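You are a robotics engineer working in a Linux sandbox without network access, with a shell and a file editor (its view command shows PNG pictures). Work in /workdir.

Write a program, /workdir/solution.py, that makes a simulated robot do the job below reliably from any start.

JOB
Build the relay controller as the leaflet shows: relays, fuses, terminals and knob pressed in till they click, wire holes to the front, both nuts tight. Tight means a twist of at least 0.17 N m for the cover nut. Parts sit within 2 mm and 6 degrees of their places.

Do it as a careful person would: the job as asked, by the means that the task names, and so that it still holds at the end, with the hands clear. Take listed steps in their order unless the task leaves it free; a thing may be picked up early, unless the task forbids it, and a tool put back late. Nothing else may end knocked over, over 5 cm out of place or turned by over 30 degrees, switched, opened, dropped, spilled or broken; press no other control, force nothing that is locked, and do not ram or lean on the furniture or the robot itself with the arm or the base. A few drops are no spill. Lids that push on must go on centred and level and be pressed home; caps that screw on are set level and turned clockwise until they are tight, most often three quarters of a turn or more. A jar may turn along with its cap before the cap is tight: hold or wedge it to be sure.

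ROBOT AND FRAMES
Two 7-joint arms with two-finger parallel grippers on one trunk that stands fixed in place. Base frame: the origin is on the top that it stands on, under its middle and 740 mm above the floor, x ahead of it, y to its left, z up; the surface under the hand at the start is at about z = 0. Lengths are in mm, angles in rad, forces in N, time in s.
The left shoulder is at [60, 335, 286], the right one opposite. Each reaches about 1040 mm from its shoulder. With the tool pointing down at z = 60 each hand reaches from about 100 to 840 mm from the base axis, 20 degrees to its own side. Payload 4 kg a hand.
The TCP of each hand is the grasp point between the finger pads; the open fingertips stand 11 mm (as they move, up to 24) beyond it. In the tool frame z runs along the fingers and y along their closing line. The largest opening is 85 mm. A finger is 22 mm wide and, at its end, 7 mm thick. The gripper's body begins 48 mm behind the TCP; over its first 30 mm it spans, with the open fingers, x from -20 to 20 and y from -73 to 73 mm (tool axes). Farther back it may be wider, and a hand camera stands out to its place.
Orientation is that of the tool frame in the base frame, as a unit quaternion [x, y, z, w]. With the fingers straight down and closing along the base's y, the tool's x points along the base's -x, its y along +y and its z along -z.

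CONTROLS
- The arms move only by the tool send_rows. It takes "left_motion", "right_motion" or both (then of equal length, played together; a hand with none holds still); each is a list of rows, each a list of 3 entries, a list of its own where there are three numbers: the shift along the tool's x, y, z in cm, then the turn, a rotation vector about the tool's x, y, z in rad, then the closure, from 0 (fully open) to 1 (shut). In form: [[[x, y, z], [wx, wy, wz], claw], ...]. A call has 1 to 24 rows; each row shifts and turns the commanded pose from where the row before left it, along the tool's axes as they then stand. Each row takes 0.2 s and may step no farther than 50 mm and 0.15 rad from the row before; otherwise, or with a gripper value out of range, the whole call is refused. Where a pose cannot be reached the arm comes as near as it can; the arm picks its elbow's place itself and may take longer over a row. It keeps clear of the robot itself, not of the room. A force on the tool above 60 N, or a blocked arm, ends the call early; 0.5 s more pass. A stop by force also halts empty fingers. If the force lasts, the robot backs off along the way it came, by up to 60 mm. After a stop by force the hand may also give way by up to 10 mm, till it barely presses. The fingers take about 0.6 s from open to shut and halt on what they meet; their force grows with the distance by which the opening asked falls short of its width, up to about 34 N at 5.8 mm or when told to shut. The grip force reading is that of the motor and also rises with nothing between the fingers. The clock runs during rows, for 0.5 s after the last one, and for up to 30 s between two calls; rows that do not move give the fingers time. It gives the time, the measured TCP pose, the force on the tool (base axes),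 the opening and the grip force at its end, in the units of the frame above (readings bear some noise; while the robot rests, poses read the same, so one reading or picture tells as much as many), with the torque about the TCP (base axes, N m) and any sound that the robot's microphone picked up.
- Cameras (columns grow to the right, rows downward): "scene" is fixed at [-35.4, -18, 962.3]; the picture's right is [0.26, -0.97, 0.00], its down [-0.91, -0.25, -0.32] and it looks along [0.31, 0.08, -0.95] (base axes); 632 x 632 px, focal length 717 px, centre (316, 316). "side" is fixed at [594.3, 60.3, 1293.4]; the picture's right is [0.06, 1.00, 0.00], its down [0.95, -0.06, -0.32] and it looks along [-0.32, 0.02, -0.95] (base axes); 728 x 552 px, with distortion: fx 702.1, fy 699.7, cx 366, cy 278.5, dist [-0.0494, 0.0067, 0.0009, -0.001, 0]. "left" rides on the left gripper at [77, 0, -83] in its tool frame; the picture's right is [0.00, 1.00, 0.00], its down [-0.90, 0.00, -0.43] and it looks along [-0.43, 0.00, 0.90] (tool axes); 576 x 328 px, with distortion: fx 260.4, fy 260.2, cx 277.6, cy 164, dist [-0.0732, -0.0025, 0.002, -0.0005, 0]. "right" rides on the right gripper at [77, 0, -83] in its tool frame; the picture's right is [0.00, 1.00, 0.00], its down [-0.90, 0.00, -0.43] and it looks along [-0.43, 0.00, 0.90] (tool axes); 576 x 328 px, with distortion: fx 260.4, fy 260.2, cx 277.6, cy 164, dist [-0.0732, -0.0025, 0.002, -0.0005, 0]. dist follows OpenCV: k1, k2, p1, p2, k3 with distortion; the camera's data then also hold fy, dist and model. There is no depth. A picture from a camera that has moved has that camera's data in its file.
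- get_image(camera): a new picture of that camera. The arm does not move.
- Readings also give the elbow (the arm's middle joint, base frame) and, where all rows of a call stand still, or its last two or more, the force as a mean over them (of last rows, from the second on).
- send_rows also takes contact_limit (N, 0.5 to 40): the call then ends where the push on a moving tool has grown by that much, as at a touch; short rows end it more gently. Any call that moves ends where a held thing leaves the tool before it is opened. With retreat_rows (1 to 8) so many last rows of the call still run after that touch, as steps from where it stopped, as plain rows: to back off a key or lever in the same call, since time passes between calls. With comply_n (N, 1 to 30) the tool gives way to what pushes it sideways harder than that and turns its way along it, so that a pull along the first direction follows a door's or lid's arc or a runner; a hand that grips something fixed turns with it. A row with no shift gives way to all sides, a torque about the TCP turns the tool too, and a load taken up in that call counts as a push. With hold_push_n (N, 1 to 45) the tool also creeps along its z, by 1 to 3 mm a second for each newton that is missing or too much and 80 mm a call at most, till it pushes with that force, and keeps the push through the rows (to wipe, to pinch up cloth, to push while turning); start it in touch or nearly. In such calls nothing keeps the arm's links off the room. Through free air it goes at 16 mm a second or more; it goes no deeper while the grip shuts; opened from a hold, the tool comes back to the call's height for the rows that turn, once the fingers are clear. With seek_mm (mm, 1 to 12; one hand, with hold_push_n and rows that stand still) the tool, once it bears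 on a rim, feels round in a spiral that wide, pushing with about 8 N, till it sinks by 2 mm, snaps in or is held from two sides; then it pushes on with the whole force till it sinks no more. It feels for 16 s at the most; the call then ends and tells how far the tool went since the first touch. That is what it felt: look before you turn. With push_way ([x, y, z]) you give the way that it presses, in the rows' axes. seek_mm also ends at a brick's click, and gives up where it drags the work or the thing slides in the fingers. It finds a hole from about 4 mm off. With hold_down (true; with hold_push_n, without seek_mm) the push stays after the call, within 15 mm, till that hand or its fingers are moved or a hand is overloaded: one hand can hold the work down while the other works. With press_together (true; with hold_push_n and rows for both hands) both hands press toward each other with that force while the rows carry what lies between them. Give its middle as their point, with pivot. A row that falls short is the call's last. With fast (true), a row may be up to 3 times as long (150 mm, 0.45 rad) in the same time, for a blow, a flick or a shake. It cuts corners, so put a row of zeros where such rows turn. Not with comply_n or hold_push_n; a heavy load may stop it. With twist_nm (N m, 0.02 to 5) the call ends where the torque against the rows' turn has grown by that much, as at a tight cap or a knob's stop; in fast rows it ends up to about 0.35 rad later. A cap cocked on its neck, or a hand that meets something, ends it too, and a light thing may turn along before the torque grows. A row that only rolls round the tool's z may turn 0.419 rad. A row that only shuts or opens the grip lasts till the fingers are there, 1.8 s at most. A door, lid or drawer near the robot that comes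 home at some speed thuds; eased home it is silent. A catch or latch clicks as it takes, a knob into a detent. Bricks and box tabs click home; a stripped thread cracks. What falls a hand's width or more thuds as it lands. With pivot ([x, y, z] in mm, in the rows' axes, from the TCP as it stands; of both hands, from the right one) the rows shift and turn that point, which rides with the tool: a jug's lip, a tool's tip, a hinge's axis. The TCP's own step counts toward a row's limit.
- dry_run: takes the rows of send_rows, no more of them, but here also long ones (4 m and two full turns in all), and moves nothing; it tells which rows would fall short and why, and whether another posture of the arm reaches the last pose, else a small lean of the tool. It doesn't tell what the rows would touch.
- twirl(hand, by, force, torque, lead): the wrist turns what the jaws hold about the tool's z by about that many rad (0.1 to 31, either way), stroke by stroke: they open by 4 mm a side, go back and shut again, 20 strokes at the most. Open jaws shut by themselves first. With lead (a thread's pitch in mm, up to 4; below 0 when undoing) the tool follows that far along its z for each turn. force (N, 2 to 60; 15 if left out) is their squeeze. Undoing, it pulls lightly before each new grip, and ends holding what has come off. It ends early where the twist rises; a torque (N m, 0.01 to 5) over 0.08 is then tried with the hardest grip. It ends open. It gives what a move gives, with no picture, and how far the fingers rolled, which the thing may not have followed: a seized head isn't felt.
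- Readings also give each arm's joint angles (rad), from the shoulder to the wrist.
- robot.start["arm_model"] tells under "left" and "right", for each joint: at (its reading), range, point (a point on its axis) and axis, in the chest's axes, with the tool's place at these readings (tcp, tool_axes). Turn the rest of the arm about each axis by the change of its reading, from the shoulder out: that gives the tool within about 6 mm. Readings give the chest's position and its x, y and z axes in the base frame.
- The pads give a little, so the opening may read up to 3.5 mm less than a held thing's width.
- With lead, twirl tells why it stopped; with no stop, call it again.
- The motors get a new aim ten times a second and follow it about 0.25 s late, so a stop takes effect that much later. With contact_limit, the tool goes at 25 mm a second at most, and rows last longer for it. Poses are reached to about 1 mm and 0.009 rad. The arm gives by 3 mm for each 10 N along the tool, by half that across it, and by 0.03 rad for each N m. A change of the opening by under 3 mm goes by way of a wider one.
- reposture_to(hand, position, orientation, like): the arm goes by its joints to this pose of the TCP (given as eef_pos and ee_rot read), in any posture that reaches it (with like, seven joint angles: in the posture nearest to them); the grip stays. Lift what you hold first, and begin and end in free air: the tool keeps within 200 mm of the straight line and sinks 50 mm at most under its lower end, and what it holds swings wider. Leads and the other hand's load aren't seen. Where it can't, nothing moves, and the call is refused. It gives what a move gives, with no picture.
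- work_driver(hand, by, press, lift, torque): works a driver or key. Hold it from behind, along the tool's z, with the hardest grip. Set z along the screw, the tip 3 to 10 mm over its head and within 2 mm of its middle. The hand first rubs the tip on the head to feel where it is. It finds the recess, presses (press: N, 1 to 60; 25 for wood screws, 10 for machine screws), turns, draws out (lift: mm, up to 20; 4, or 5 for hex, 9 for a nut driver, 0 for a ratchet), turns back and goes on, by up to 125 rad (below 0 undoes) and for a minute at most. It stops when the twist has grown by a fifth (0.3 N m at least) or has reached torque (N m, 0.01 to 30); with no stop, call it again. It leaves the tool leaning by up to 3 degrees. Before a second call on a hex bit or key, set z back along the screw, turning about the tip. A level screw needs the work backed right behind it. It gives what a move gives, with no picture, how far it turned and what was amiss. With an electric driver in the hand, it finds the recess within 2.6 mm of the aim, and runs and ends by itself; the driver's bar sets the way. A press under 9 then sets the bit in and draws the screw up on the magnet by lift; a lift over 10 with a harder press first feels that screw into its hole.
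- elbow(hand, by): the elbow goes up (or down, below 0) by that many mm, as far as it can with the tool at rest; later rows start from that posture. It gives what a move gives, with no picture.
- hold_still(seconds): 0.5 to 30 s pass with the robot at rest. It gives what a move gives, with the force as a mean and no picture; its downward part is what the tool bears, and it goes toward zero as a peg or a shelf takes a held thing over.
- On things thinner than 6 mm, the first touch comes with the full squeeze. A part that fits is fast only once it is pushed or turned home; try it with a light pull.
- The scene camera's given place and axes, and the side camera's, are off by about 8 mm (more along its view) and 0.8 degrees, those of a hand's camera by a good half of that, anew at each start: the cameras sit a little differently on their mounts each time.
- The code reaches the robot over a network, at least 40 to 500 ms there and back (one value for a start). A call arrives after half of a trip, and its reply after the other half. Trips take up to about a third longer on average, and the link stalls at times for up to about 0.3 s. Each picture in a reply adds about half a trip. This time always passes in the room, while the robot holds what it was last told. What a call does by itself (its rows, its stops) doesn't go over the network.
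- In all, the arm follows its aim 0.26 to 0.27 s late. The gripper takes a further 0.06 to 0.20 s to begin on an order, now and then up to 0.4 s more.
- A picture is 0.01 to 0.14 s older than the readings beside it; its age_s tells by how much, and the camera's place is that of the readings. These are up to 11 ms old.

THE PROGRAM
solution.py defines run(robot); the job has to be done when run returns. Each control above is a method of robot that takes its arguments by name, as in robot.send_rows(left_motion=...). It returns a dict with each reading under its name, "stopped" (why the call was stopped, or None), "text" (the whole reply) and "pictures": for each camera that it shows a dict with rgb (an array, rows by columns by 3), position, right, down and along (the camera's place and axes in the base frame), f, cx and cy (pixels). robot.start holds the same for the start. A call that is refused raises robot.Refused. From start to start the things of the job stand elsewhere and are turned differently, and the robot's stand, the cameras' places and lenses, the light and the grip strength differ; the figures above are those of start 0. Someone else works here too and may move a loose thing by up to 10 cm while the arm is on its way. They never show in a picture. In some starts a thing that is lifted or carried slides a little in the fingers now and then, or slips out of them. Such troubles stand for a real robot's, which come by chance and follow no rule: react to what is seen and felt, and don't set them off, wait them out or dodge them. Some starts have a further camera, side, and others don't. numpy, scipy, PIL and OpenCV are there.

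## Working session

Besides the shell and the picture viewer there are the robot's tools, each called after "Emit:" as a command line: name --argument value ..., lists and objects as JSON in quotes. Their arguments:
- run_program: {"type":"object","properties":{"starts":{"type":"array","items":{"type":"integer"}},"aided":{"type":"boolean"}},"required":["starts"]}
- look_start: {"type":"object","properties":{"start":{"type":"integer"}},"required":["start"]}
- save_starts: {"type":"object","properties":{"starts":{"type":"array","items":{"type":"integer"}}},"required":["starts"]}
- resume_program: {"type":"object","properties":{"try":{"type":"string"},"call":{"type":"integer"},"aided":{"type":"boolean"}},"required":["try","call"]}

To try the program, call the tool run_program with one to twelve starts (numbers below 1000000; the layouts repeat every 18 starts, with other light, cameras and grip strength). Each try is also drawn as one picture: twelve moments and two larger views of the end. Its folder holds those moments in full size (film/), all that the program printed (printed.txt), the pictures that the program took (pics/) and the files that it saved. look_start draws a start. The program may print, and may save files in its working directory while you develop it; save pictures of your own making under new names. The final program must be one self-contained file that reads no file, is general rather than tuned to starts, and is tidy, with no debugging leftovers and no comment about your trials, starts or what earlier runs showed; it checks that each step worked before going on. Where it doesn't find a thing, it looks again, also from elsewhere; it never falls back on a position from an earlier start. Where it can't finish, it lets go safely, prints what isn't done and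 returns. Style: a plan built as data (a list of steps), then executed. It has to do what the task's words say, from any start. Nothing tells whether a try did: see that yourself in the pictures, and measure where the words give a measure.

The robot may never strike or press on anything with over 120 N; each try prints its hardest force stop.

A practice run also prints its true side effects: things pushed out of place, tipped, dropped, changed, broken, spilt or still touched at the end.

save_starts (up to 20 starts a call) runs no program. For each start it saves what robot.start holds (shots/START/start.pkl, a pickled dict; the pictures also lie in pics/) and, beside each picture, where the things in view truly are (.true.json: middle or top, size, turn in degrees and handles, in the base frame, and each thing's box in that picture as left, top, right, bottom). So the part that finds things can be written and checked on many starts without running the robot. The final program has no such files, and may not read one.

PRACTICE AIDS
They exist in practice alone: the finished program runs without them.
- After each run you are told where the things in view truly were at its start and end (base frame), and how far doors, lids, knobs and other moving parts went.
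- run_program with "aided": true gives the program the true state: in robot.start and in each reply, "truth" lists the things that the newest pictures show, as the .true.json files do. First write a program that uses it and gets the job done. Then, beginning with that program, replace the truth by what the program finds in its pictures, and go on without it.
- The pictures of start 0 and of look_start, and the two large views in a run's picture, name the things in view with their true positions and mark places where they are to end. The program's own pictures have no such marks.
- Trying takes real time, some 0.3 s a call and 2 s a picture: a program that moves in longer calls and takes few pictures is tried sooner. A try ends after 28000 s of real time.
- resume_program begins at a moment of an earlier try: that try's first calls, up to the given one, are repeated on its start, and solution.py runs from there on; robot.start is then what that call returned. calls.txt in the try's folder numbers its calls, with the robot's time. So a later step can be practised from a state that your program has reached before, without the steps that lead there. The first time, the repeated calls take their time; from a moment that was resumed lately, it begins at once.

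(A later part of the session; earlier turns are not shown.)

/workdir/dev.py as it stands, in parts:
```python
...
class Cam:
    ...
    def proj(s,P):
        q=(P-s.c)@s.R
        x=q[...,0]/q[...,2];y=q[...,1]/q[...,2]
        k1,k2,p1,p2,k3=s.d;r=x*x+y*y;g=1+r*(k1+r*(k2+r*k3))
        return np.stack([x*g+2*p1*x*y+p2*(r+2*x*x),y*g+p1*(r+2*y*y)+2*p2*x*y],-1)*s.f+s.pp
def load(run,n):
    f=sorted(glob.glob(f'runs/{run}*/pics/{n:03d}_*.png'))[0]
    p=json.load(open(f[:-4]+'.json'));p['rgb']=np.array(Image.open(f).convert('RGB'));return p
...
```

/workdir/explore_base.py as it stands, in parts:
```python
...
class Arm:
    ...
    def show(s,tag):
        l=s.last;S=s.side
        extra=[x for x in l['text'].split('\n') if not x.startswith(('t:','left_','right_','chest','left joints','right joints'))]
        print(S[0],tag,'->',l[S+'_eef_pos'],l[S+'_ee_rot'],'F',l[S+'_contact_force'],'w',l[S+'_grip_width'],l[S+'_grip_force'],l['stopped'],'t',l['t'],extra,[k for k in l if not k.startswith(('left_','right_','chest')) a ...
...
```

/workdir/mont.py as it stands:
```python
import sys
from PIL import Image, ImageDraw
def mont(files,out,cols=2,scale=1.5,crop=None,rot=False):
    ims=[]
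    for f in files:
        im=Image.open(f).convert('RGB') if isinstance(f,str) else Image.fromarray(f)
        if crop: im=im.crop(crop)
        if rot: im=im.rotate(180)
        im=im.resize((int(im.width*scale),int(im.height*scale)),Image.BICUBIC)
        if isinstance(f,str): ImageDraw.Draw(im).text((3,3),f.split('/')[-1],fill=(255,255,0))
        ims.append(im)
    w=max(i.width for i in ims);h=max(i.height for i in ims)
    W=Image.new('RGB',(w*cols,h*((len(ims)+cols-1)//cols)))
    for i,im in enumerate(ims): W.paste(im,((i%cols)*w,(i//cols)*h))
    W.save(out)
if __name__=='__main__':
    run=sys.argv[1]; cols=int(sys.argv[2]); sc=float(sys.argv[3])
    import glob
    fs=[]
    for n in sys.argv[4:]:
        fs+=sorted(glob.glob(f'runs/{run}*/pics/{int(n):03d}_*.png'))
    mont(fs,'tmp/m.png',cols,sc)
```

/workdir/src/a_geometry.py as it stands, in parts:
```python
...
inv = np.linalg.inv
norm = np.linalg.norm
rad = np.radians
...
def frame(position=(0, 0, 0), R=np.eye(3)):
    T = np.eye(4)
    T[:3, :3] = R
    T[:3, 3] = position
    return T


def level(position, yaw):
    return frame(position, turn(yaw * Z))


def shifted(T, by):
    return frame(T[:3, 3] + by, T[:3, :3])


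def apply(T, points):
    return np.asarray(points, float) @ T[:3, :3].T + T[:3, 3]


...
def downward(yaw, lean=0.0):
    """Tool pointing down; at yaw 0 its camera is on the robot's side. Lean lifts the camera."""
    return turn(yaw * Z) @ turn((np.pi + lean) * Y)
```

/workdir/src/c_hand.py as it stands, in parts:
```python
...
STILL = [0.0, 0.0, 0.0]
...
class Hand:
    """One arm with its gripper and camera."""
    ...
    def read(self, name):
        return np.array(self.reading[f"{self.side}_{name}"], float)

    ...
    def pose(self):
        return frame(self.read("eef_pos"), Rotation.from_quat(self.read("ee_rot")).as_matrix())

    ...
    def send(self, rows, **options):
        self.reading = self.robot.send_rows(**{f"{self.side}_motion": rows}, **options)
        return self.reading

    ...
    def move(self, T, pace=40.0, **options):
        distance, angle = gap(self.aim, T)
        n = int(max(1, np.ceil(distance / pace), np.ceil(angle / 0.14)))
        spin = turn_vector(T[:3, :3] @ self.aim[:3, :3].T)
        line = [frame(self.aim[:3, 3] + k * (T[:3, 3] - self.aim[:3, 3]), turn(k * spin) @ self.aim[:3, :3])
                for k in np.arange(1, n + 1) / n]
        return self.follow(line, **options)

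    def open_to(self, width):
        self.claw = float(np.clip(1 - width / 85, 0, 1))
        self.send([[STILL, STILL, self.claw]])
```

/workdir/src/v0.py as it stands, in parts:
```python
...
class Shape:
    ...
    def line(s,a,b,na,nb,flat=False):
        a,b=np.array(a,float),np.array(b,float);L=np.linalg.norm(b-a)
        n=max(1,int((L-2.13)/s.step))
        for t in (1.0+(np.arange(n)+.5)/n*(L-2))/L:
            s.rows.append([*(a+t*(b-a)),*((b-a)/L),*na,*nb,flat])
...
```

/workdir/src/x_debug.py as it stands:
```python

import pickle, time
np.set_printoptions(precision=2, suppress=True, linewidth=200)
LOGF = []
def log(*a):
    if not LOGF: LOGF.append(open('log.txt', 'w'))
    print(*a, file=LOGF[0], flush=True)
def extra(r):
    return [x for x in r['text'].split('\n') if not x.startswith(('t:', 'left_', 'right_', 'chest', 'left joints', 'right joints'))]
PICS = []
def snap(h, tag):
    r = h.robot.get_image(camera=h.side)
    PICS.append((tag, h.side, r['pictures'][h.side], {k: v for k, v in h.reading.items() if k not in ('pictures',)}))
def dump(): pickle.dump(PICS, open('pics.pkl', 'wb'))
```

View /workdir/tmp/m.png

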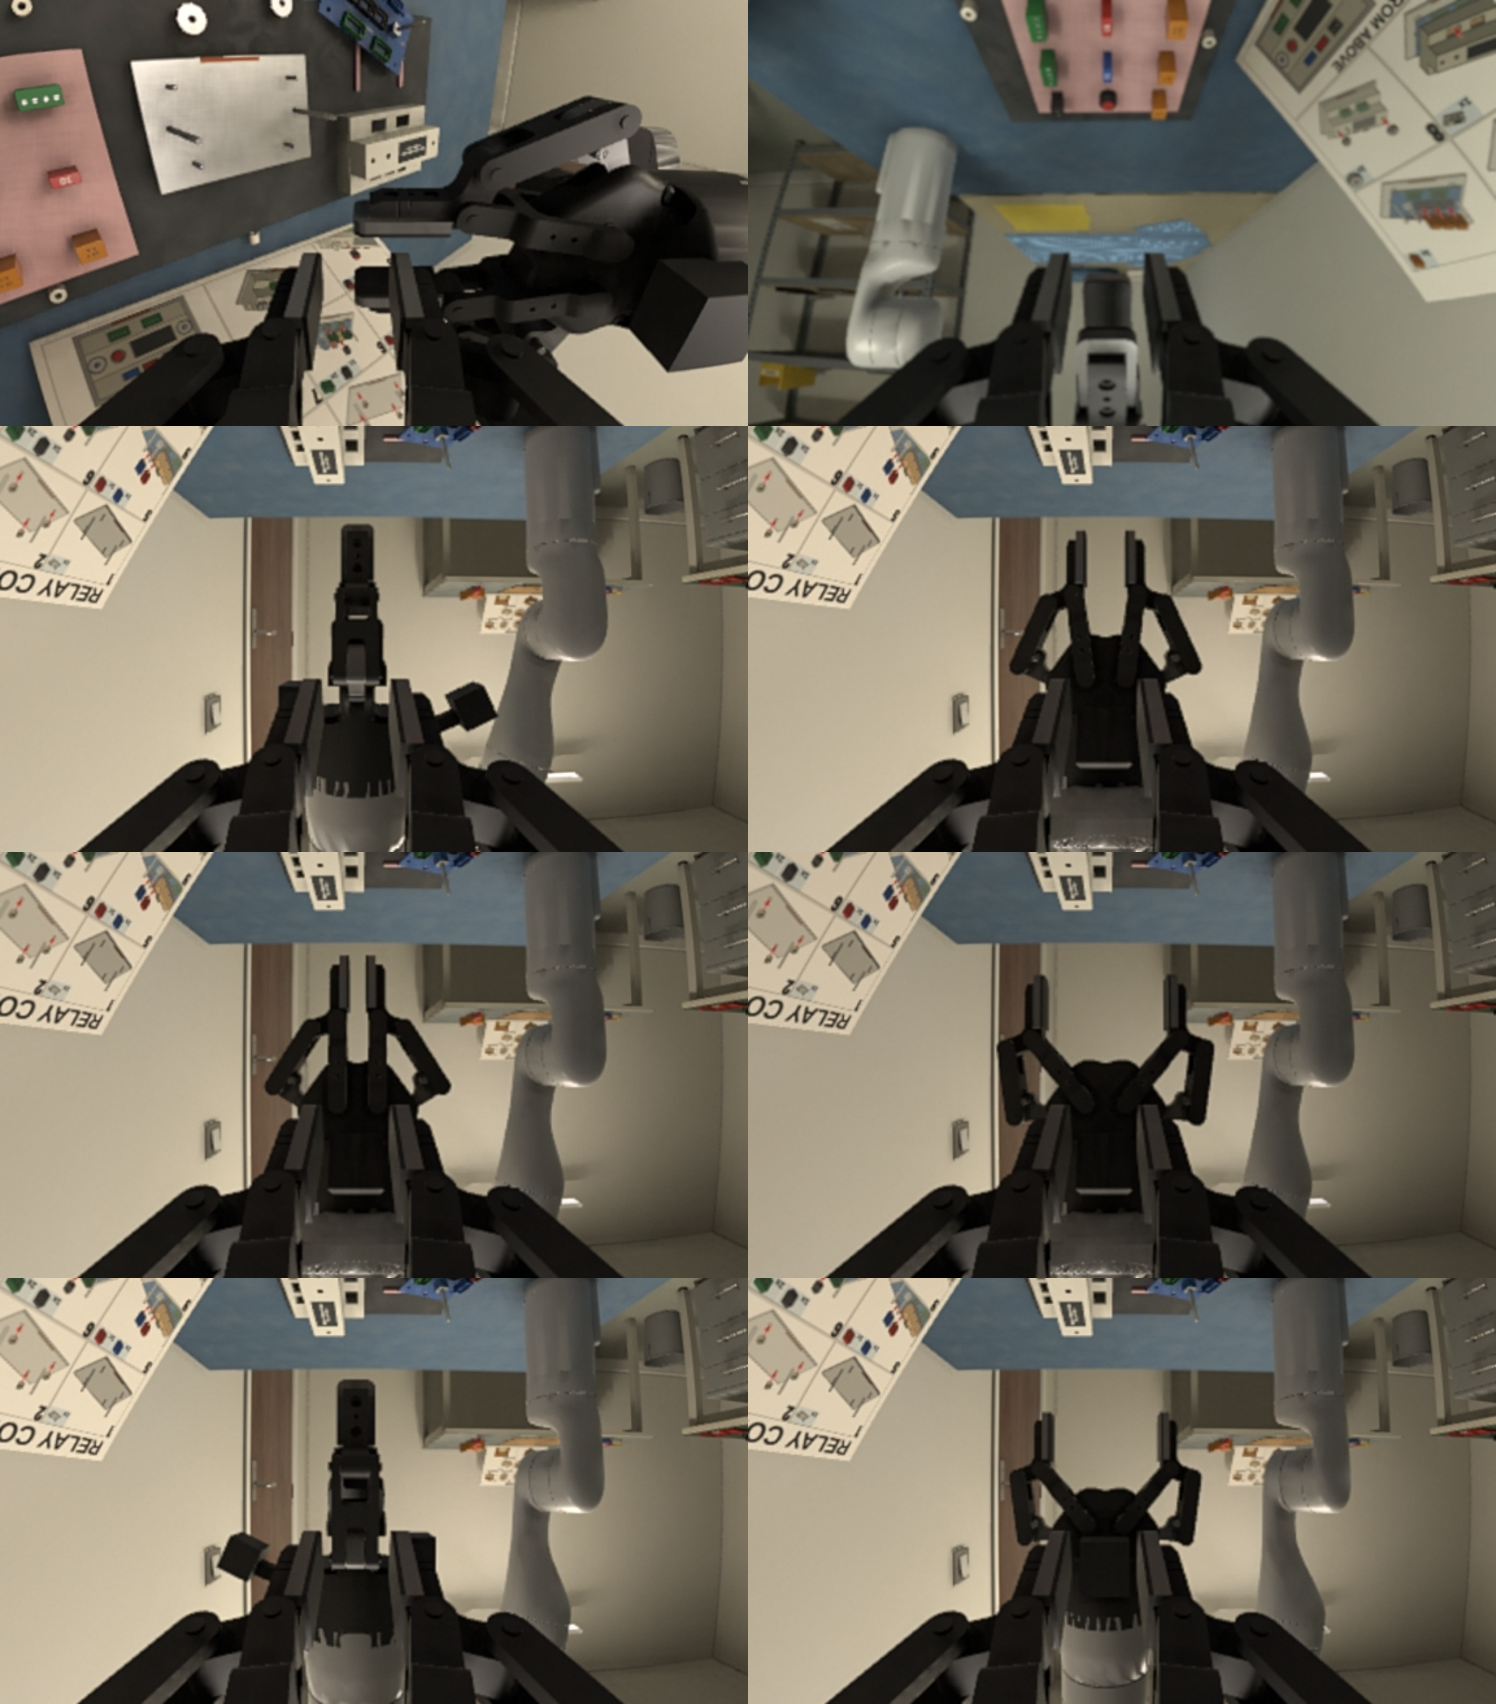

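```bash
cd /workdir && cat > /tmp/t.py <<'EOF'
import pickle,sys
sys.path.insert(0,'.')
exec(open('src/a_geometry.py').read())
from dev import Cam
from mont import mont
P=pickle.load(open('runs/007_start0/pics.pkl','rb'))
out=[]
for i,plane in((6,'x'),(10,'x'),(7,'y'),(8,'y'),(9,'y'),(11,'y')):
    tag,sd,p,r=P[i]
    c=Cam(p)
    T={6:frame((350,100,250),downward(0)),10:frame((350,100,250),downward(rad(180))),11:frame((350,130,250),downward(rad(270)))}.get(i,frame((350,100,250),downward(rad(90))))
    s=2.4
    A,B=np.meshgrid(np.arange(-110,110,1/s),np.arange(30,-200,-1/s))
    off=77 if i==11 else 0
    Q=np.stack([A,0*A,B],-1) if plane=='x' else np.stack([0*A+off,A,B],-1)
    uv=c.proj(apply(T,Q)).astype(np.float32)
    im=cv2.remap(c.rgb,uv[...,0],uv[...,1],cv2.INTER_CUBIC)
    im=(255*(im/255)**.55).astype(np.uint8)
    ov=im.copy()
    for a in range(-100,101,20):
        x=int((a+110)*s);cv2.line(ov,(x,0),(x,600),(0,255,255));cv2.putText(im,str(a),(x-10,12),0,.35,(255,255,0))
    for b in range(20,-200,-20):
        y=int((30-b)*s);cv2.line(ov,(0,y),(600,y),(0,255,255));cv2.putText(im,str(b),(0,y),0,.35,(255,255,0))
    out.append(cv2.addWeighted(im,.8,ov,.2,0))
mont(out,'tmp/m.png',3,1)
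EOF
python3 /tmp/t.py
```

```text
(no output)
```

View /workdir/tmp/m.png

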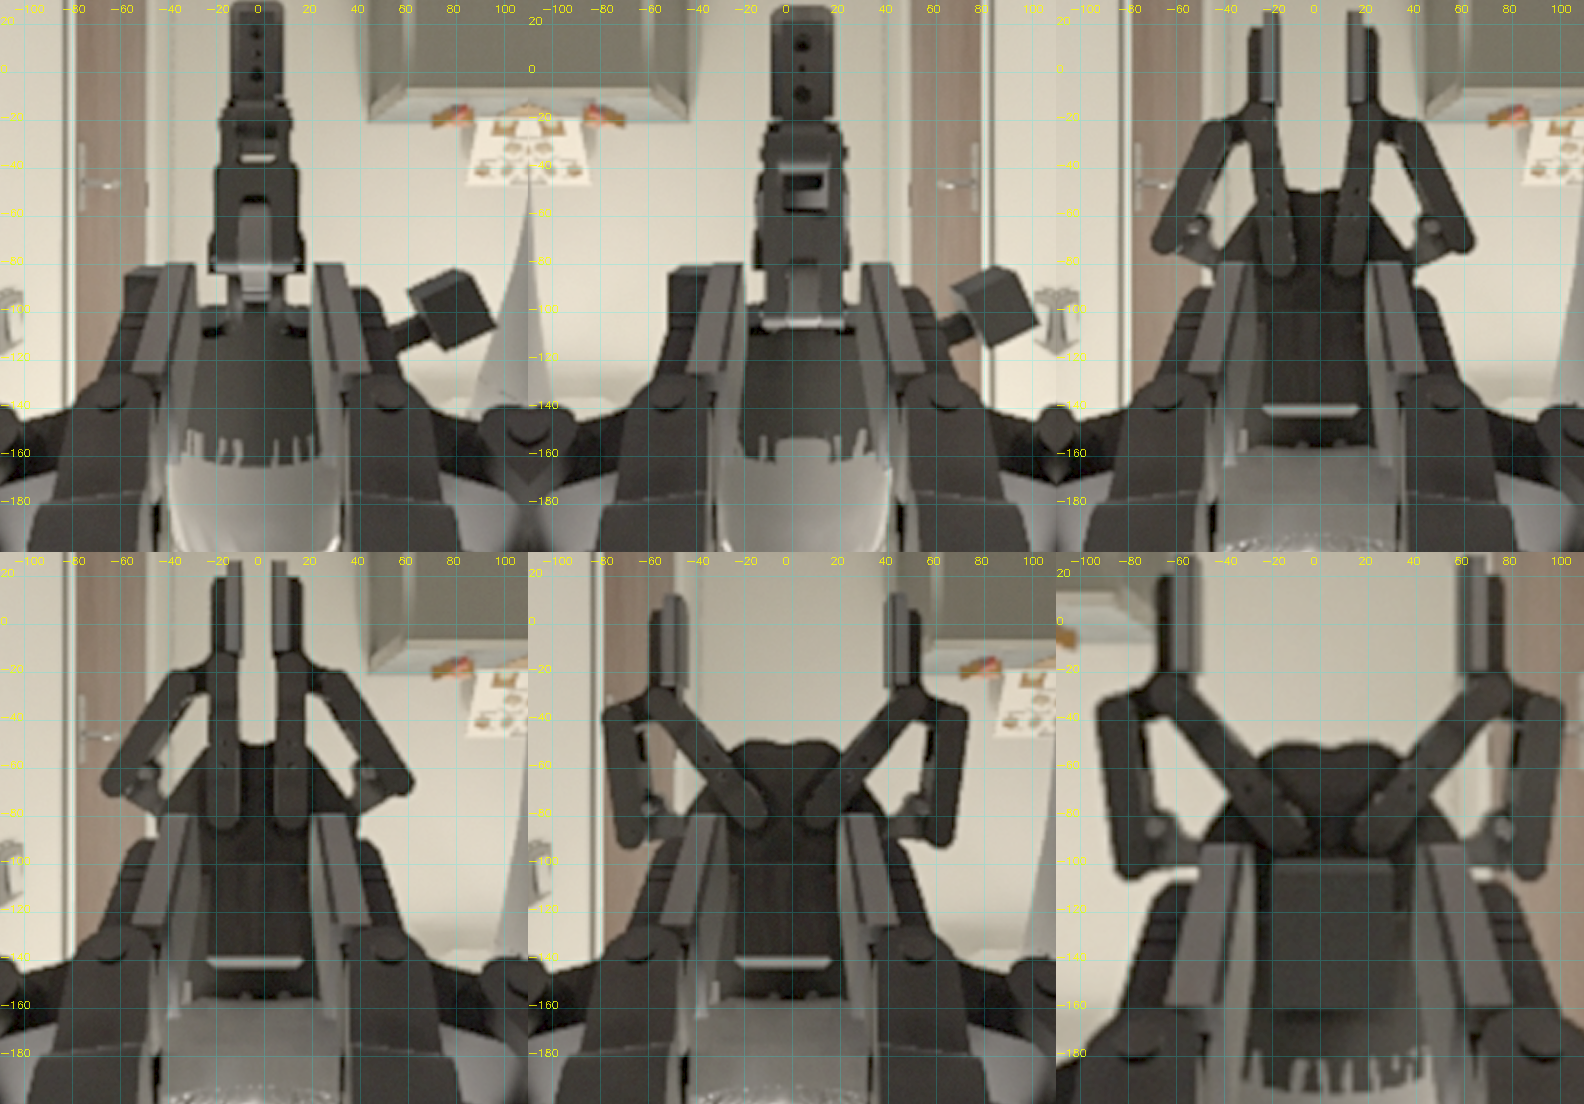

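```bash
cd /workdir && cat > /tmp/common.py <<'EOF'

def state(h, tag):
    e = h.pose[:3, 3] - h.aim[:3, 3]
    log(h.side[0], tag, h.pose[:3, 3], 'err', e, 'F', h.read('contact_force'), 'M', h.read('moment'), 'w', h.width, h.read('grip_force'), 't', h.reading['t'], extra(h.reading), {k: v for k, v in h.reading.items() if not k.startswith(('left', 'right', 'chest')) and k not in ('t', 'text', 'pictures', 'truth') and v is not None})
def settle(h, T, tol=0.45):
    h.move(T)
    for k in range(4):
        e = T[:3, 3] - h.pose[:3, 3]
        if norm(e) < tol: break
        h.move(shifted(h.aim, .7 * e))
def tip(w): return 24 - (57.15 - np.sqrt(57.15 ** 2 - (w / 2 - 5) ** 2))
def at(p, yaw, w): return frame(np.array(p) + tip(w) * Z, downward(rad(yaw)))
def up(h, z): h.move(frame((*h.aim[:2, 3], z), h.aim[:3, :3]))
def pick(h, p, yaw, w, op=14, z=140):
    T = at(p, yaw, w)
    h.claw = 1 - (w + op) / 85
    h.move(frame((*p[:2], z), T[:3, :3])); h.move(shifted(T, 25 * Z)); settle(h, T); state(h, 'at')
    h.open_to(0); state(h, 'shut'); G = h.pose
    h.move(shifted(h.aim, 12 * Z), pace=6); state(h, 'lifted'); up(h, z)
    return G
def release(h, w, z=140):
    h.aim = h.pose; h.open_to(w); state(h, 'open'); up(h, z)
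def push(h, n, rows=5, **k):
    h.send([[STILL, STILL, h.claw]] * rows, hold_push_n=n, **k); h.aim = h.pose; state(h, 'push %s %s' % (n, k))
def lower(h, d, lim=4):
    h.move(shifted(h.aim, -d * Z), pace=2, contact_limit=lim); state(h, 'lower')
EOF
cat > /tmp/main.py <<'EOF'
def run(robot):
    L, R = Hand(robot, 'left'), Hand(robot, 'right')
    L.move(frame((380, 480, 250), downward(rad(90))))
    P = np.array([330, 170, 14.5])
    for (x, y, z, yaw), pin, off in zip(((463, -104, 14, 0), (449, -149, 14, -45), (221, 90, 14, -90), (486, 7, 6, 0)), ((36, 52), (36, -52), (-36, 62), (-36, -62)), ((0, 0), (1, 0), (0, 2), (2.2, -2.2))):
        G = pick(R, (x, y, z - 3), yaw, 12)
        c = P + (*pin, 0) + np.array([*off, 0])
        T = at(c + (19 + 3 + 3) * Z, 0, 12)
        R.move(frame((*c[:2], 140), T[:3, :3])); R.move(shifted(T, 20 * Z)); snap(R, 'spacer'); settle(R, T); state(R, 'over')
        lower(R, 24)
        if R.pose[2, 3] > 50: push(R, 10, seek_mm=5)
        snap(R, 'on')
        release(R, 22)
    R.move(frame((380, -300, 250), downward(rad(-90))))
    B = level((249, 427, 17.6), rad(78))
    G = pick(L, apply(B, (0, 18, 1.5)), 78 + 90, 20.7, op=8, z=160)
    snap(L, 'board')
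    T = at(P + (0, 18, 69 + 1.6 + 1.5 + 4), 90, 20.7)
    L.move(frame((*T[:2, 3], 160), T[:3, :3])); settle(L, T); state(L, 'over'); snap(L, 'board over')
    lower(L, 30); snap(L, 'b'); lower(L, 35); snap(L, 'b')
    dump()
EOF
cat src/a_geometry.py src/c_hand.py src/x_debug.py /tmp/common.py /tmp/main.py > solution.py
```

```text
(no output)
```

Emit:
run_program --starts '[7]' --aided true

```text
start 7: the program ran to its end; ended at 149 s after 104 calls; force stops 0; side effects: none; picture: runs/008_start7/film.png
truly, at the start (base frame, mm): spacer middle [463.0, -104.0, 14.0], turned 90.0 degrees; spacer middle [449.0, -149.0, 14.0], turned 167.0 degrees; spacer middle [221.0, 90.0, 14.0], turned 61.0 degrees; spacer middle [486.0, 7.0, 6.0], turned -9.0 degrees; controller board middle [249.0, 427.0, 45.0], turned -12.0 degrees; controller cover middle [396.0, 385.0, 37.0], turned -90.0 degrees; plug-in relay middle [410.0, 15.0, 26.0], turned -90.0 degrees; plug-in relay middle [410.0, -45.0, 26.0], turned -90.0 degrees; plug-in relay middle [410.0, -105.0, 26.0], turned -90.0 degrees; green terminal middle [290.0, 15.0, 25.0], turned -90.0 degrees; green terminal middle [290.0, -45.0, 25.0], turned -90.0 degrees; supply terminal middle [290.0, -105.0, 25.0], turned -90.0 degrees; red fuse middle [350.0, 15.0, 24.0], turned -90.0 degrees; blue fuse middle [350.0, -45.0, 24.0], turned -90.0 degrees; cover nut middle [244.0, 137.0, 15.0], turned 1.0 degrees; cover nut middle [243.0, 43.0, 15.0], turned 66.0 degrees
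truly, at the end (base frame, mm): spacer middle [366.0, 222.0, 22.0], turned 90.0 degrees; spacer middle [366.0, 118.0, 22.0], turned -147.0 degrees; spacer middle [294.0, 232.0, 22.0], turned 149.0 degrees; spacer middle [294.0, 108.0, 22.0], turned -12.0 degrees; controller board middle [249.0, 427.0, 45.0], turned -12.0 degrees; controller cover middle [396.0, 385.0, 37.0], turned -90.0 degrees; plug-in relay middle [410.0, 15.0, 26.0], turned -90.0 degrees; plug-in relay middle [410.0, -45.0, 26.0], turned -90.0 degrees; plug-in relay middle [410.0, -105.0, 26.0], turned -90.0 degrees; green terminal middle [290.0, 15.0, 25.0], turned -90.0 degrees; green terminal middle [290.0, -45.0, 25.0], turned -90.0 degrees; supply terminal middle [290.0, -105.0, 25.0], turned -90.0 degrees; red fuse middle [350.0, 15.0, 24.0], turned -90.0 degrees; blue fuse middle [350.0, -45.0, 24.0], turned -90.0 degrees; cover nut middle [244.0, 137.0, 15.0], turned 1.0 degrees; cover nut middle [243.0, 43.0, 15.0], turned 66.0 degrees
```

```bash
cd /workdir; cut -c1-400 runs/008_start7/log.txt; python3 -c "
import pickle
from mont import mont
P=pickle.load(open('runs/008_start7/pics.pkl','rb'))
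mont([p[2]['rgb'] for p in P],'tmp/m.png',3,1.0)"
```

```text
r at [ 462.9 -104.2   35. ] err [-0.17  0.71  0.08] F [0.4 0.4 0. ] M [0.02 0.02 0.  ] w 26.1 0.0 t 8.1 [] {}
r shut [ 463.  -104.1   35.1] err [-0.07  0.81  0.18] F [-1.3 -0.4 -1.3] M [0.02 0.01 0.  ] w 12.8 40.2 t 9.4 [] {}
r lifted [ 462.9 -104.9   47.1] err [-0.17  0.01  0.18] F [-0.3 -0.6  0.7] M [ 0.01 -0.01  0.02] w 12.8 39.9 t 10.5 [] {}
r over [365.8 222.3  63.6] err [-0.06 -0.19 -0.43] F [ 0.1 -0.1  0.1] M [-0.04  0.01 -0.04] w 12.8 39.6 t 20.6 [] {}
r lower [366.1 222.4  42.2] err [ 0.24 -0.09  2.17] F [-0.7 -1.1  2.4] M [ 0.01  0.02 -0.03] w 12.8 40.0 t 23.7 [] {}
r open [366.2 222.   40. ] err [ 0.1 -0.4 -2.2] F [ 0.2 -1.8  0.3] M [ 0.02 -0.02  0.03] w 21.9 0.0 t 25.3 [] {}
r at [ 448.9 -149.3   35.3] err [-1.15  0.4  -2.54] F [ 0.9 -0.4  0.7] M [ 0.02  0.   -0.02] w 26.0 0.0 t 34.6 [] {}
r shut [ 448.9 -149.3   35.3] err [-1.15  0.4  -2.54] F [-0.3  0.   0. ] M [ 0.   -0.02  0.02] w 12.2 39.6 t 36.0 [] {}
r lifted [ 449.6 -149.9   47.1] err [-0.45 -0.2  -2.74] F [ 0.3 -0.3  0.4] M [-0.02 -0.05 -0.04] w 12.2 40.0 t 37.1 [] {}
r over [366.7 117.7  63.6] err [ 0.12  0.54 -1.9 ] F [ 0.3 -1.   0.5] M [ 0.01 -0.07  0.02] w 12.2 39.5 t 46.0 [] {}
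r lower [366.2 117.7  42.6] err [0. 0. 0.] F [0.4 0.8 1. ] M [ 0.04  0.03 -0.02] w 12.2 40.0 t 49.3 ["stopped in row 12 (right hand): the force on the tool changed by as much as was asked; the commanded pose now lies on the row's line, as far along as the tool got"] {'stopped': "stopped in row 12 (right hand): the force on the tool changed by as much as was asked; the commanded pose now lies on th
r open [366.1 116.2  42.4] err [-0.1 -1.5 -0.2] F [ 0.3 -0.4 -0.3] M [ 0.02 -0.02 -0.02] w 22.4 0.0 t 51.0 [] {}
r at [221.4  90.2  34.4] err [ 0.4   0.06 -0.15] F [0.  0.4 0. ] M [ 0.02 -0.02  0.03] w 26.1 0.0 t 61.6 [] {}
r shut [221.4  90.2  34.4] err [ 0.4   0.06 -0.15] F [0.3 0.3 0.6] M [-0.03  0.01  0.01] w 12.7 39.3 t 62.9 [] {}
r lifted [221.1  89.5  47.3] err [ 0.1  -0.64  0.75] F [-0.4  0.2 -0.9] M [0.02 0.02 0.01] w 12.7 40.3 t 64.0 [] {}
r over [294.7 234.1  63.9] err [ 0.91 -0.04  0.78] F [0.  0.5 0.3] M [-0.01 -0.01 -0.01] w 12.7 40.2 t 74.6 [] {}
r lower [294.3 233.8  60.7] err [0. 0. 0.] F [-0.1  0.5  1.4] M [-0.04  0.01  0.04] w 12.7 39.9 t 76.2 ["stopped in row 4 (right hand): the force on the tool changed by as much as was asked; the commanded pose now lies on the row's line, as far along as the tool got"] {'stopped': "stopped in row 4 (right hand): the force on the tool changed by as much as was asked; the commanded pose now lies on t
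r push 10 {'seek_mm': 5} [293.7 231.6  41.6] err [0. 0. 0.] F [0.9 0.  1.2] M [-0.01 -0.01  0.01] w 12.7 40.0 t 83.7 ['the right tool went since the first touch: [-0.8, -2.7, -19.0]', 'stopped in row 5 (right hand): it sank and bears again, or is held from two sides; the commanded pose is now the measured one'] {'stopped': 'stopped in row 5 (right hand): it sank and bears again, or is held from tw
r open [293.6 231.6  41.5] err [-0.1  0.  -0.1] F [ 0.2  0.5 -0.7] M [0.03 0.04 0.  ] w 22.5 0.1 t 85.4 [] {}
r at [486.3   8.1  27.4] err [ 0.3   1.31 -0.06] F [ 0.3 -0.4 -0.6] M [ 0.01  0.01 -0.02] w 26.6 0.1 t 95.0 [] {}
r shut [486.3   8.   27.3] err [ 0.3   1.21 -0.16] F [ 0.2 -0.3 -0.2] M [0.01 0.   0.  ] w 12.6 39.7 t 96.5 [] {}
r lifted [486.    7.7  39.3] err [ 0.    0.91 -0.16] F [0.2 0.  0.3] M [-0.02  0.    0.03] w 12.6 39.5 t 97.6 [] {}
r over [296.  106.1  63.5] err [-0.55 -0.47 -0.89] F [ 0.4  0.4 -0.4] M [-0.02  0.01  0.  ] w 12.6 39.4 t 105.3 [] {}
r lower [296.3 106.5  60.7] err [0. 0. 0.] F [-0.1 -0.6 -0.3] M [ 0.03 -0.01  0.02] w 12.6 39.9 t 106.8 ["stopped in row 4 (right hand): the force on the tool changed by as much as was asked; the commanded pose now lies on the row's line, as far along as the tool got"] {'stopped': "stopped in row 4 (right hand): the force on the tool changed by as much as was asked; the commanded pose now lies on 
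r push 10 {'seek_mm': 5} [294.  107.8  41.6] err [0. 0. 0.] F [1.3 0.1 0.6] M [ 0.03 -0.01  0.  ] w 12.6 40.5 t 112.8 ['the right tool went since the first touch: [-2.4, 1.2, -18.9]', 'stopped in row 5 (right hand): it sank and bears again, or is held from two sides; the commanded pose is now the measured one'] {'stopped': 'stopped in row 5 (right hand): it sank and bears again, or is held from tw
r open [293.9 107.7  41.5] err [-0.1 -0.1 -0.1] F [0.5 0.  0. ] M [-0.02  0.02  0.03] w 21.7 0.0 t 114.2 [] {}
l at [233.7 434.5  87.3] err [0. 0. 0.] F [ 0.  -0.3 -1.1] M [-0.03  0.01  0.  ] w 28.6 0.1 t 130.8 ['left hand out of reach, approached as far as the arm can: row 1 (row 1: joint 4 at its end (1 is at the shoulder); short by 29.0 mm and 0.0 rad)'] {}
l shut [233.8 434.4  87.2] err [ 0.1 -0.1 -0.1] F [-0.7  0.1  0.2] M [-0.03 -0.01  0.04] w 0.2 31.3 t 132.1 [] {}
l lifted [234.4 433.7  99.8] err [ 0.7 -0.8  0.5] F [0.5 0.  1.2] M [ 0.    0.02 -0.01] w 0.2 30.9 t 133.3 [] {}
l over [329.7 187.9 114.2] err [-0.58 -0.31 -0.6 ] F [0.1 0.2 0.5] M [-0.01 -0.03  0.02] w 0.2 31.5 t 139.6 [] {}
l lower [330.2 187.5  84.1] err [-0.08 -0.71 -0.7 ] F [ 0.2  0.8 -0.3] M [0.01 0.01 0.02] w 0.2 31.1 t 143.7 [] {}
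l lower [330.4 187.4  49.7] err [ 0.12 -0.81 -0.1 ] F [-0.2 -0.5  0.8] M [ 0.01 -0.01 -0.02] w 0.2 31.4 t 148.3 [] {}
```

View /workdir/tmp/m.png

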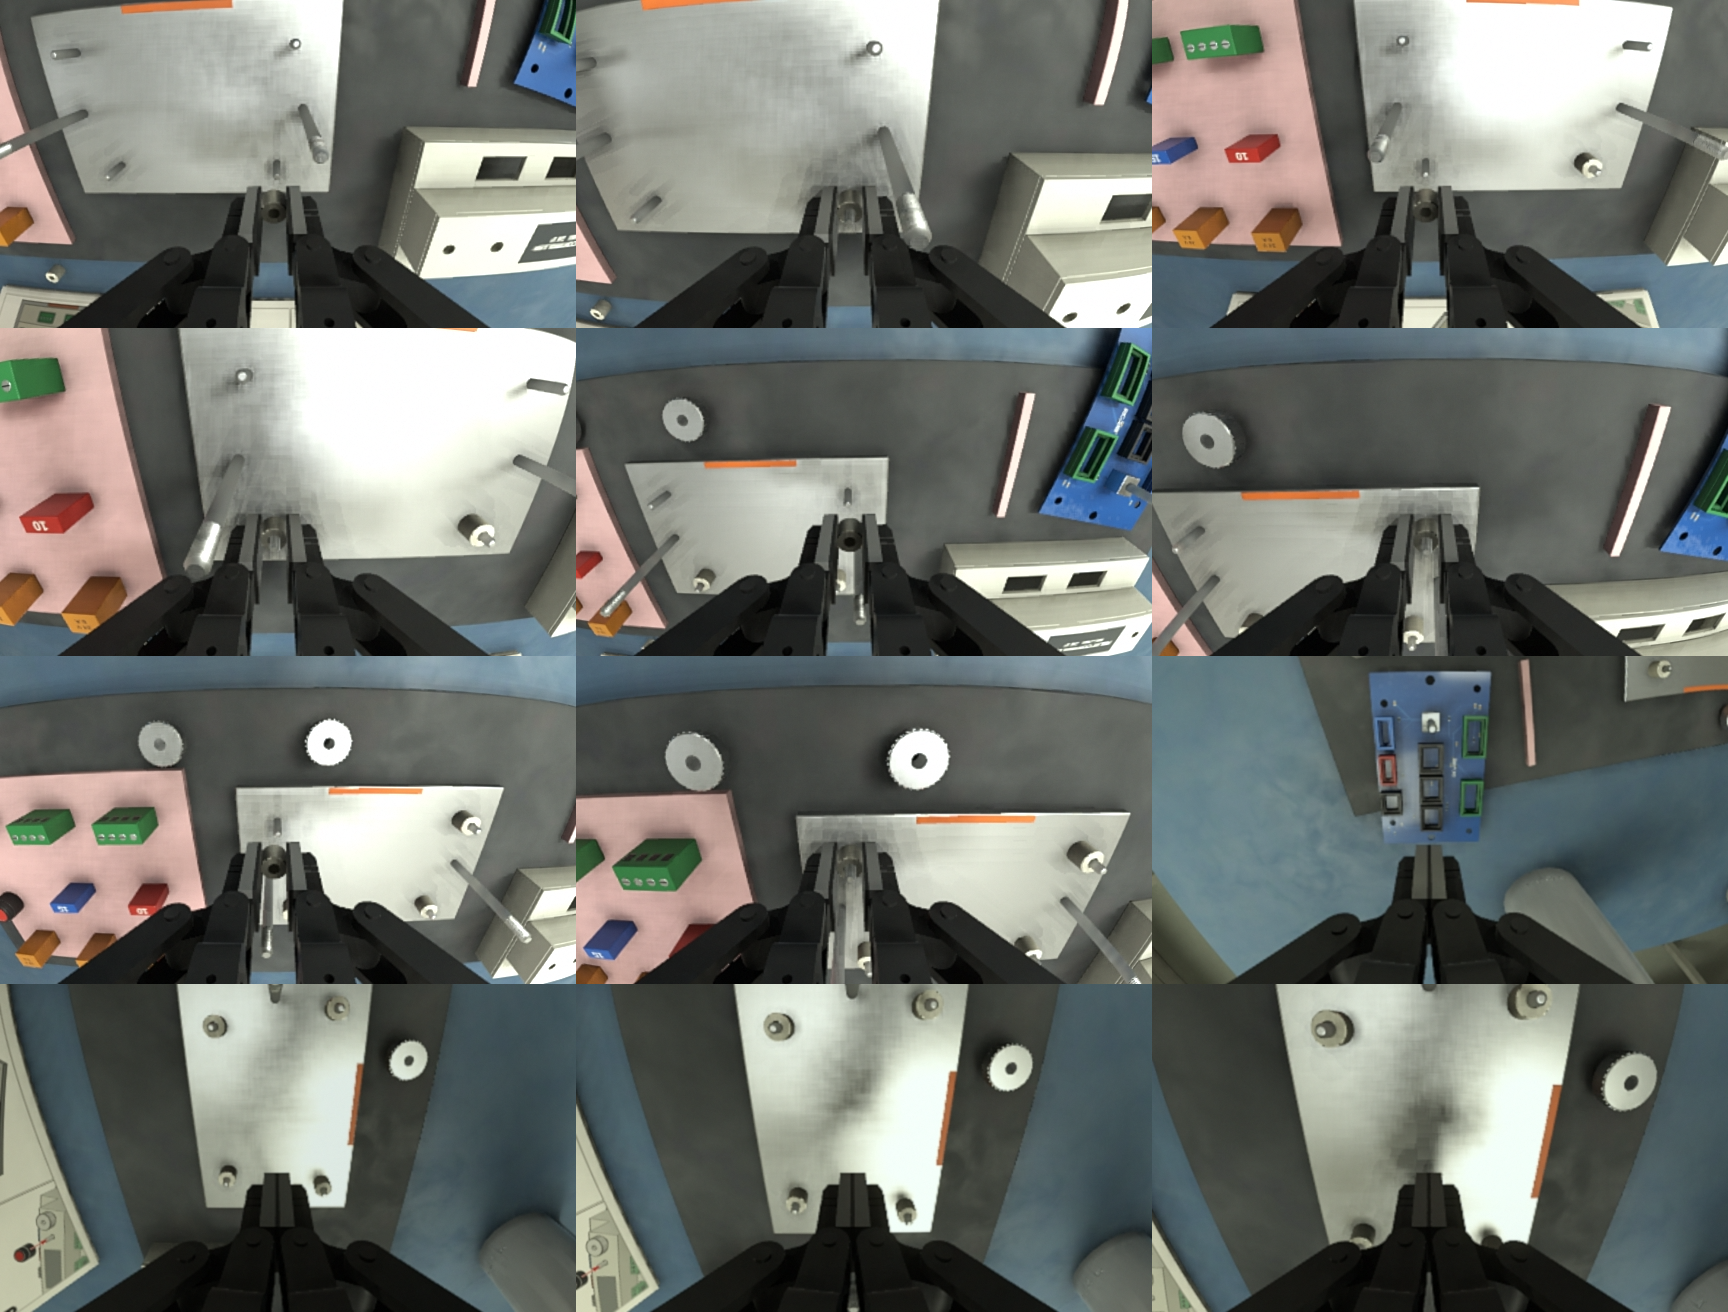

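```bash
cd /workdir && grep -n "" runs/008_start7/calls.txt | sed -n '82,92p' | cut -c1-150; cat > /tmp/main.py <<'EOF'
def pickT(h, T, w, op=8, z=160):
    h.claw = 1 - (w + op) / 85
    h.move(frame((*T[:2, 3], z), T[:3, :3])); h.move(shifted(T, 25 * Z)); settle(h, T); state(h, 'at')
    h.open_to(0); state(h, 'shut'); G = h.pose
    h.move(shifted(h.aim, 12 * Z), pace=6); state(h, 'lifted'); up(h, z)
    return G
def run(robot):
    L, R = Hand(robot, 'left'), Hand(robot, 'right')
    P = np.array([330, 170, 16])
    B = level((249, 427, 17.6), rad(78))
    g = frame((0, 18, 1.2 + 1.9), downward(rad(90), rad(-12))) @ frame((0, 0, -24))
    G = pickT(L, B @ g, 20.7)
    g = inv(B) @ G
    snap(L, 'board')
    T = level(P + (0, 0, 68 + 1.6 + 4), 0) @ g
    L.move(frame((*T[:2, 3], 160), T[:3, :3])); settle(L, T); state(L, 'over'); snap(L, 'board over')
    log('seat z', (level(P + (0, 0, 13.6), 0) @ g)[2, 3])
    lower(L, 30); snap(L, 'b'); lower(L, 35); snap(L, 'b')
    dump()
EOF
cat src/a_geometry.py src/c_hand.py src/x_debug.py /tmp/common.py /tmp/main.py > solution.py; sed -i 's/, {k: v for k, v in h.reading.items() if not k.startswith((.left., .right., .chest.)) and k not in (.t., .text., .pictures., .truth.) and v is not None})/, {k: v for k, v in h.reading.items() if not k.startswith(("left", "right", "chest")) and k not in ("t", "text", "pictures", "truth", "stopped") and v is not None})/' /tmp/common.py
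```

```text
82:82 113.0 s get_image
83:83 114.2 s send_rows
84:84 115.5 s send_rows
85:85 119.4 s send_rows
86:86 122.1 s send_rows
87:87 123.7 s send_rows
88:88 125.1 s send_rows
89:89 126.4 s send_rows
90:90 127.3 s send_rows
91:91 129.8 s send_rows
92:92 130.8 s send_rows
```

Emit:
resume_program --try "008_start7" --call 86 --aided true

```text
start 7: the program ran to its end; ended at 145 s after 22 calls; force stops 0; side effects: relaybox board is still touched; picture: runs/009_start7/film.png
truly, at the start (base frame, mm): spacer middle [463.0, -104.0, 14.0], turned 90.0 degrees; spacer middle [449.0, -149.0, 14.0], turned 167.0 degrees; spacer middle [221.0, 90.0, 14.0], turned 61.0 degrees; spacer middle [486.0, 7.0, 6.0], turned -9.0 degrees; controller board middle [249.0, 427.0, 45.0], turned -12.0 degrees; controller cover middle [396.0, 385.0, 37.0], turned -90.0 degrees; plug-in relay middle [410.0, 15.0, 26.0], turned -90.0 degrees; plug-in relay middle [410.0, -45.0, 26.0], turned -90.0 degrees; plug-in relay middle [410.0, -105.0, 26.0], turned -90.0 degrees; green terminal middle [290.0, 15.0, 25.0], turned -90.0 degrees; green terminal middle [290.0, -45.0, 25.0], turned -90.0 degrees; supply terminal middle [290.0, -105.0, 25.0], turned -90.0 degrees; red fuse middle [350.0, 15.0, 24.0], turned -90.0 degrees; blue fuse middle [350.0, -45.0, 24.0], turned -90.0 degrees; cover nut middle [244.0, 137.0, 15.0], turned 1.0 degrees; cover nut middle [243.0, 43.0, 15.0], turned 66.0 degrees
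truly, at the end (base frame, mm): spacer middle [366.0, 222.0, 22.0], turned 90.0 degrees; spacer middle [366.0, 118.0, 22.0], turned -147.0 degrees; spacer middle [293.0, 232.0, 22.0], turned 149.0 degrees; spacer middle [294.0, 108.0, 22.0], turned -12.0 degrees; controller board middle [329.0, 172.0, 116.0], turned -91.0 degrees; controller cover middle [396.0, 385.0, 37.0], turned -90.0 degrees; plug-in relay middle [410.0, 15.0, 26.0], turned -90.0 degrees; plug-in relay middle [410.0, -45.0, 26.0], turned -90.0 degrees; plug-in relay middle [410.0, -105.0, 26.0], turned -90.0 degrees; green terminal middle [290.0, 15.0, 25.0], turned -90.0 degrees; green terminal middle [290.0, -45.0, 25.0], turned -90.0 degrees; supply terminal middle [290.0, -105.0, 25.0], turned -90.0 degrees; red fuse middle [350.0, 15.0, 24.0], turned -90.0 degrees; blue fuse middle [350.0, -45.0, 24.0], turned -90.0 degrees; cover nut middle [244.0, 137.0, 15.0], turned 1.0 degrees; cover nut middle [243.0, 43.0, 15.0], turned 66.0 degrees
```

```bash
cd /workdir; cat > show.sh <<'EOF'
#!/bin/bash
# show.sh RUN cols scale [slice]
d=$(ls -d runs/$1* | head -1)
python3 -c "
import pickle
from mont import mont
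P=pickle.load(open('$d/pics.pkl','rb'))[${4:-:}]
mont([p[2]['rgb'] for p in P],'tmp/m.png',$2,$3)"
EOF
chmod +x show.sh; cut -c1-330 runs/009*/log.txt; ./show.sh 009 2 1.3
```

```text
l at [235.5 429.7  45.1] err [-0.21  0.05  0.5 ] F [-0.3 -0.8 -0.1] M [-0.01  0.03  0.03] w 28.8 0.1 t 129.1 [] {}
l shut [235.6 429.7  44.3] err [-0.11  0.05 -0.3 ] F [0.3 0.6 0. ] M [0.02 0.04 0.01] w 20.9 39.9 t 130.5 [] {}
l lifted [236.7 429.4  56.6] err [ 0.99 -0.25  0.  ] F [-0.9 -0.7 -1.6] M [ 0.    0.03 -0.01] w 20.9 39.9 t 131.6 [] {}
l over [330.  184.1 116.1] err [-0.43 -0.67 -1.74] F [ 1.5 -1.2 -0.2] M [ 0.04 -0.03 -0.03] w 20.6 40.0 t 141.1 [] {}
seat z 56.3
l lower [329.8 184.6 116.3] err [0. 0. 0.] F [-0.3 -0.8  0.8] M [ 0.04 -0.01  0.04] w 20.6 40.2 t 142.6 ["stopped in row 2 (left hand): the force on the tool changed by as much as was asked; the commanded pose now lies on the row's line, as far along as the tool got"] {'stopped': "stopped in row 2 (left hand): the force on the t
l lower [329.7 184.6 116.2] err [0. 0. 0.] F [0.8 0.4 0.5] M [ 0.08 -0.02 -0.06] w 20.6 39.8 t 144.1 ["stopped in row 2 (left hand): the force on the tool changed by as much as was asked; the commanded pose now lies on the row's line, as far along as the tool got"] {'stopped': "stopped in row 2 (left hand): the force on the tool
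```

View /workdir/tmp/m.png

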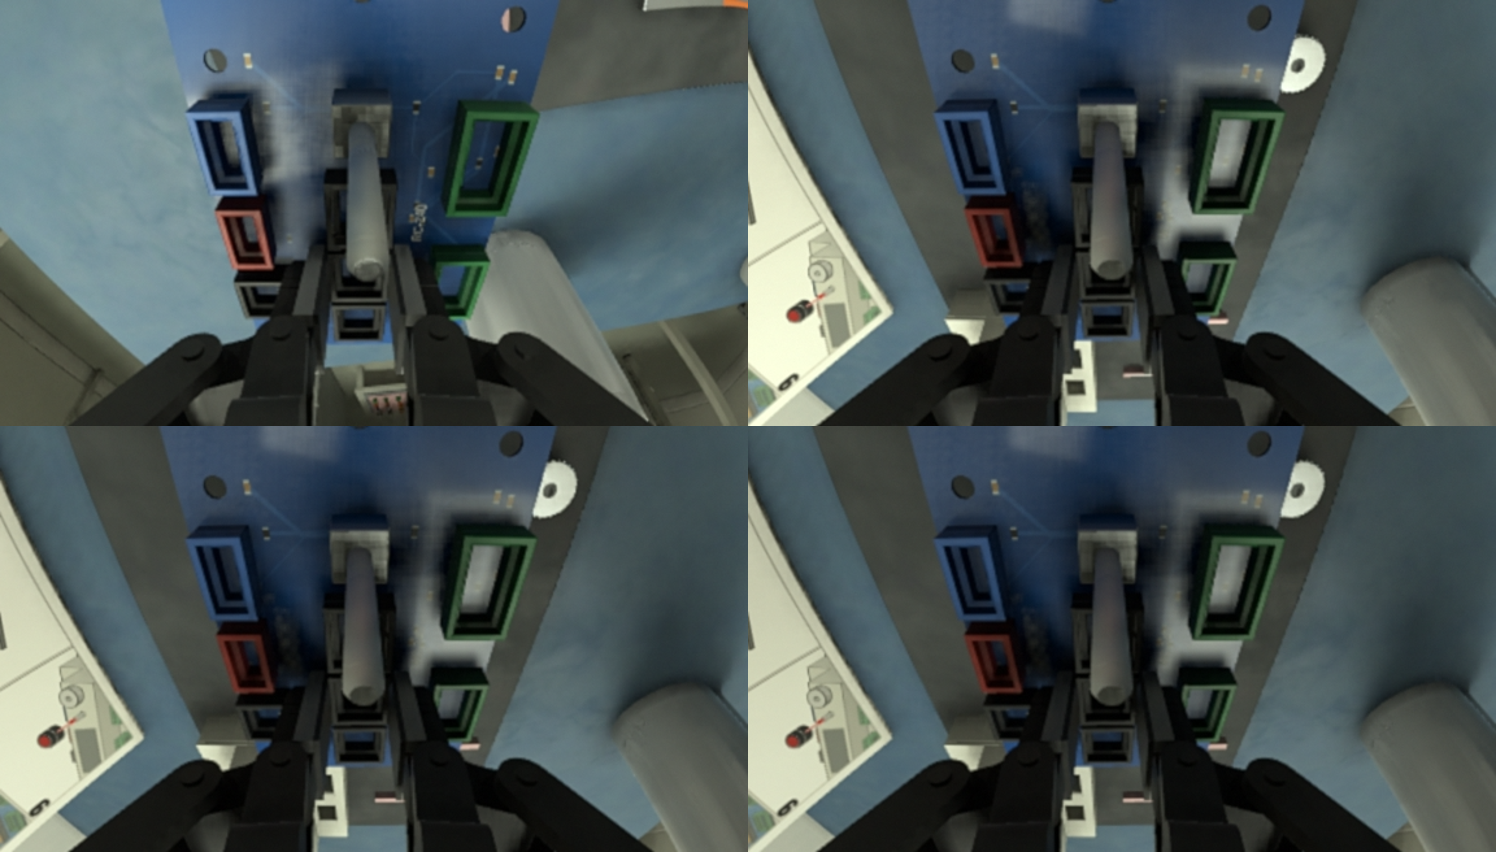

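```bash
cd /workdir && python3 -c "
import pickle
from mont import mont
for r in ('005_start4','005_start5'):
    L=pickle.load(open(f'runs/{r}/log.pkl','rb'))
    print([(i,l[0]) for i,l in enumerate(L)])
L=pickle.load(open(f'runs/005_start4/log.pkl','rb'))
mont([l[2]['pictures'][l[1]]['rgb'][90:250,190:370] for l in L],'tmp/m.png',5,1.9)
"
```

```text
[(0, 'odd'), (1, 'odd'), (2, 'odd'), (3, 'odd'), (4, 'odd'), (5, 'odd'), (6, 'odd'), (7, 'nut'), (8, 'nut'), (9, 'nut'), (10, 'knob'), (11, 'knob'), (12, 'knob'), (13, 'stud'), (14, 'stud')]
[(0, 'odd'), (1, 'odd'), (2, 'odd'), (3, 'odd'), (4, 'odd'), (5, 'odd'), (6, 'odd'), (7, 'nut'), (8, 'nut'), (9, 'nut'), (10, 'knob'), (11, 'knob'), (12, 'knob'), (13, 'stud'), (14, 'stud')]
```

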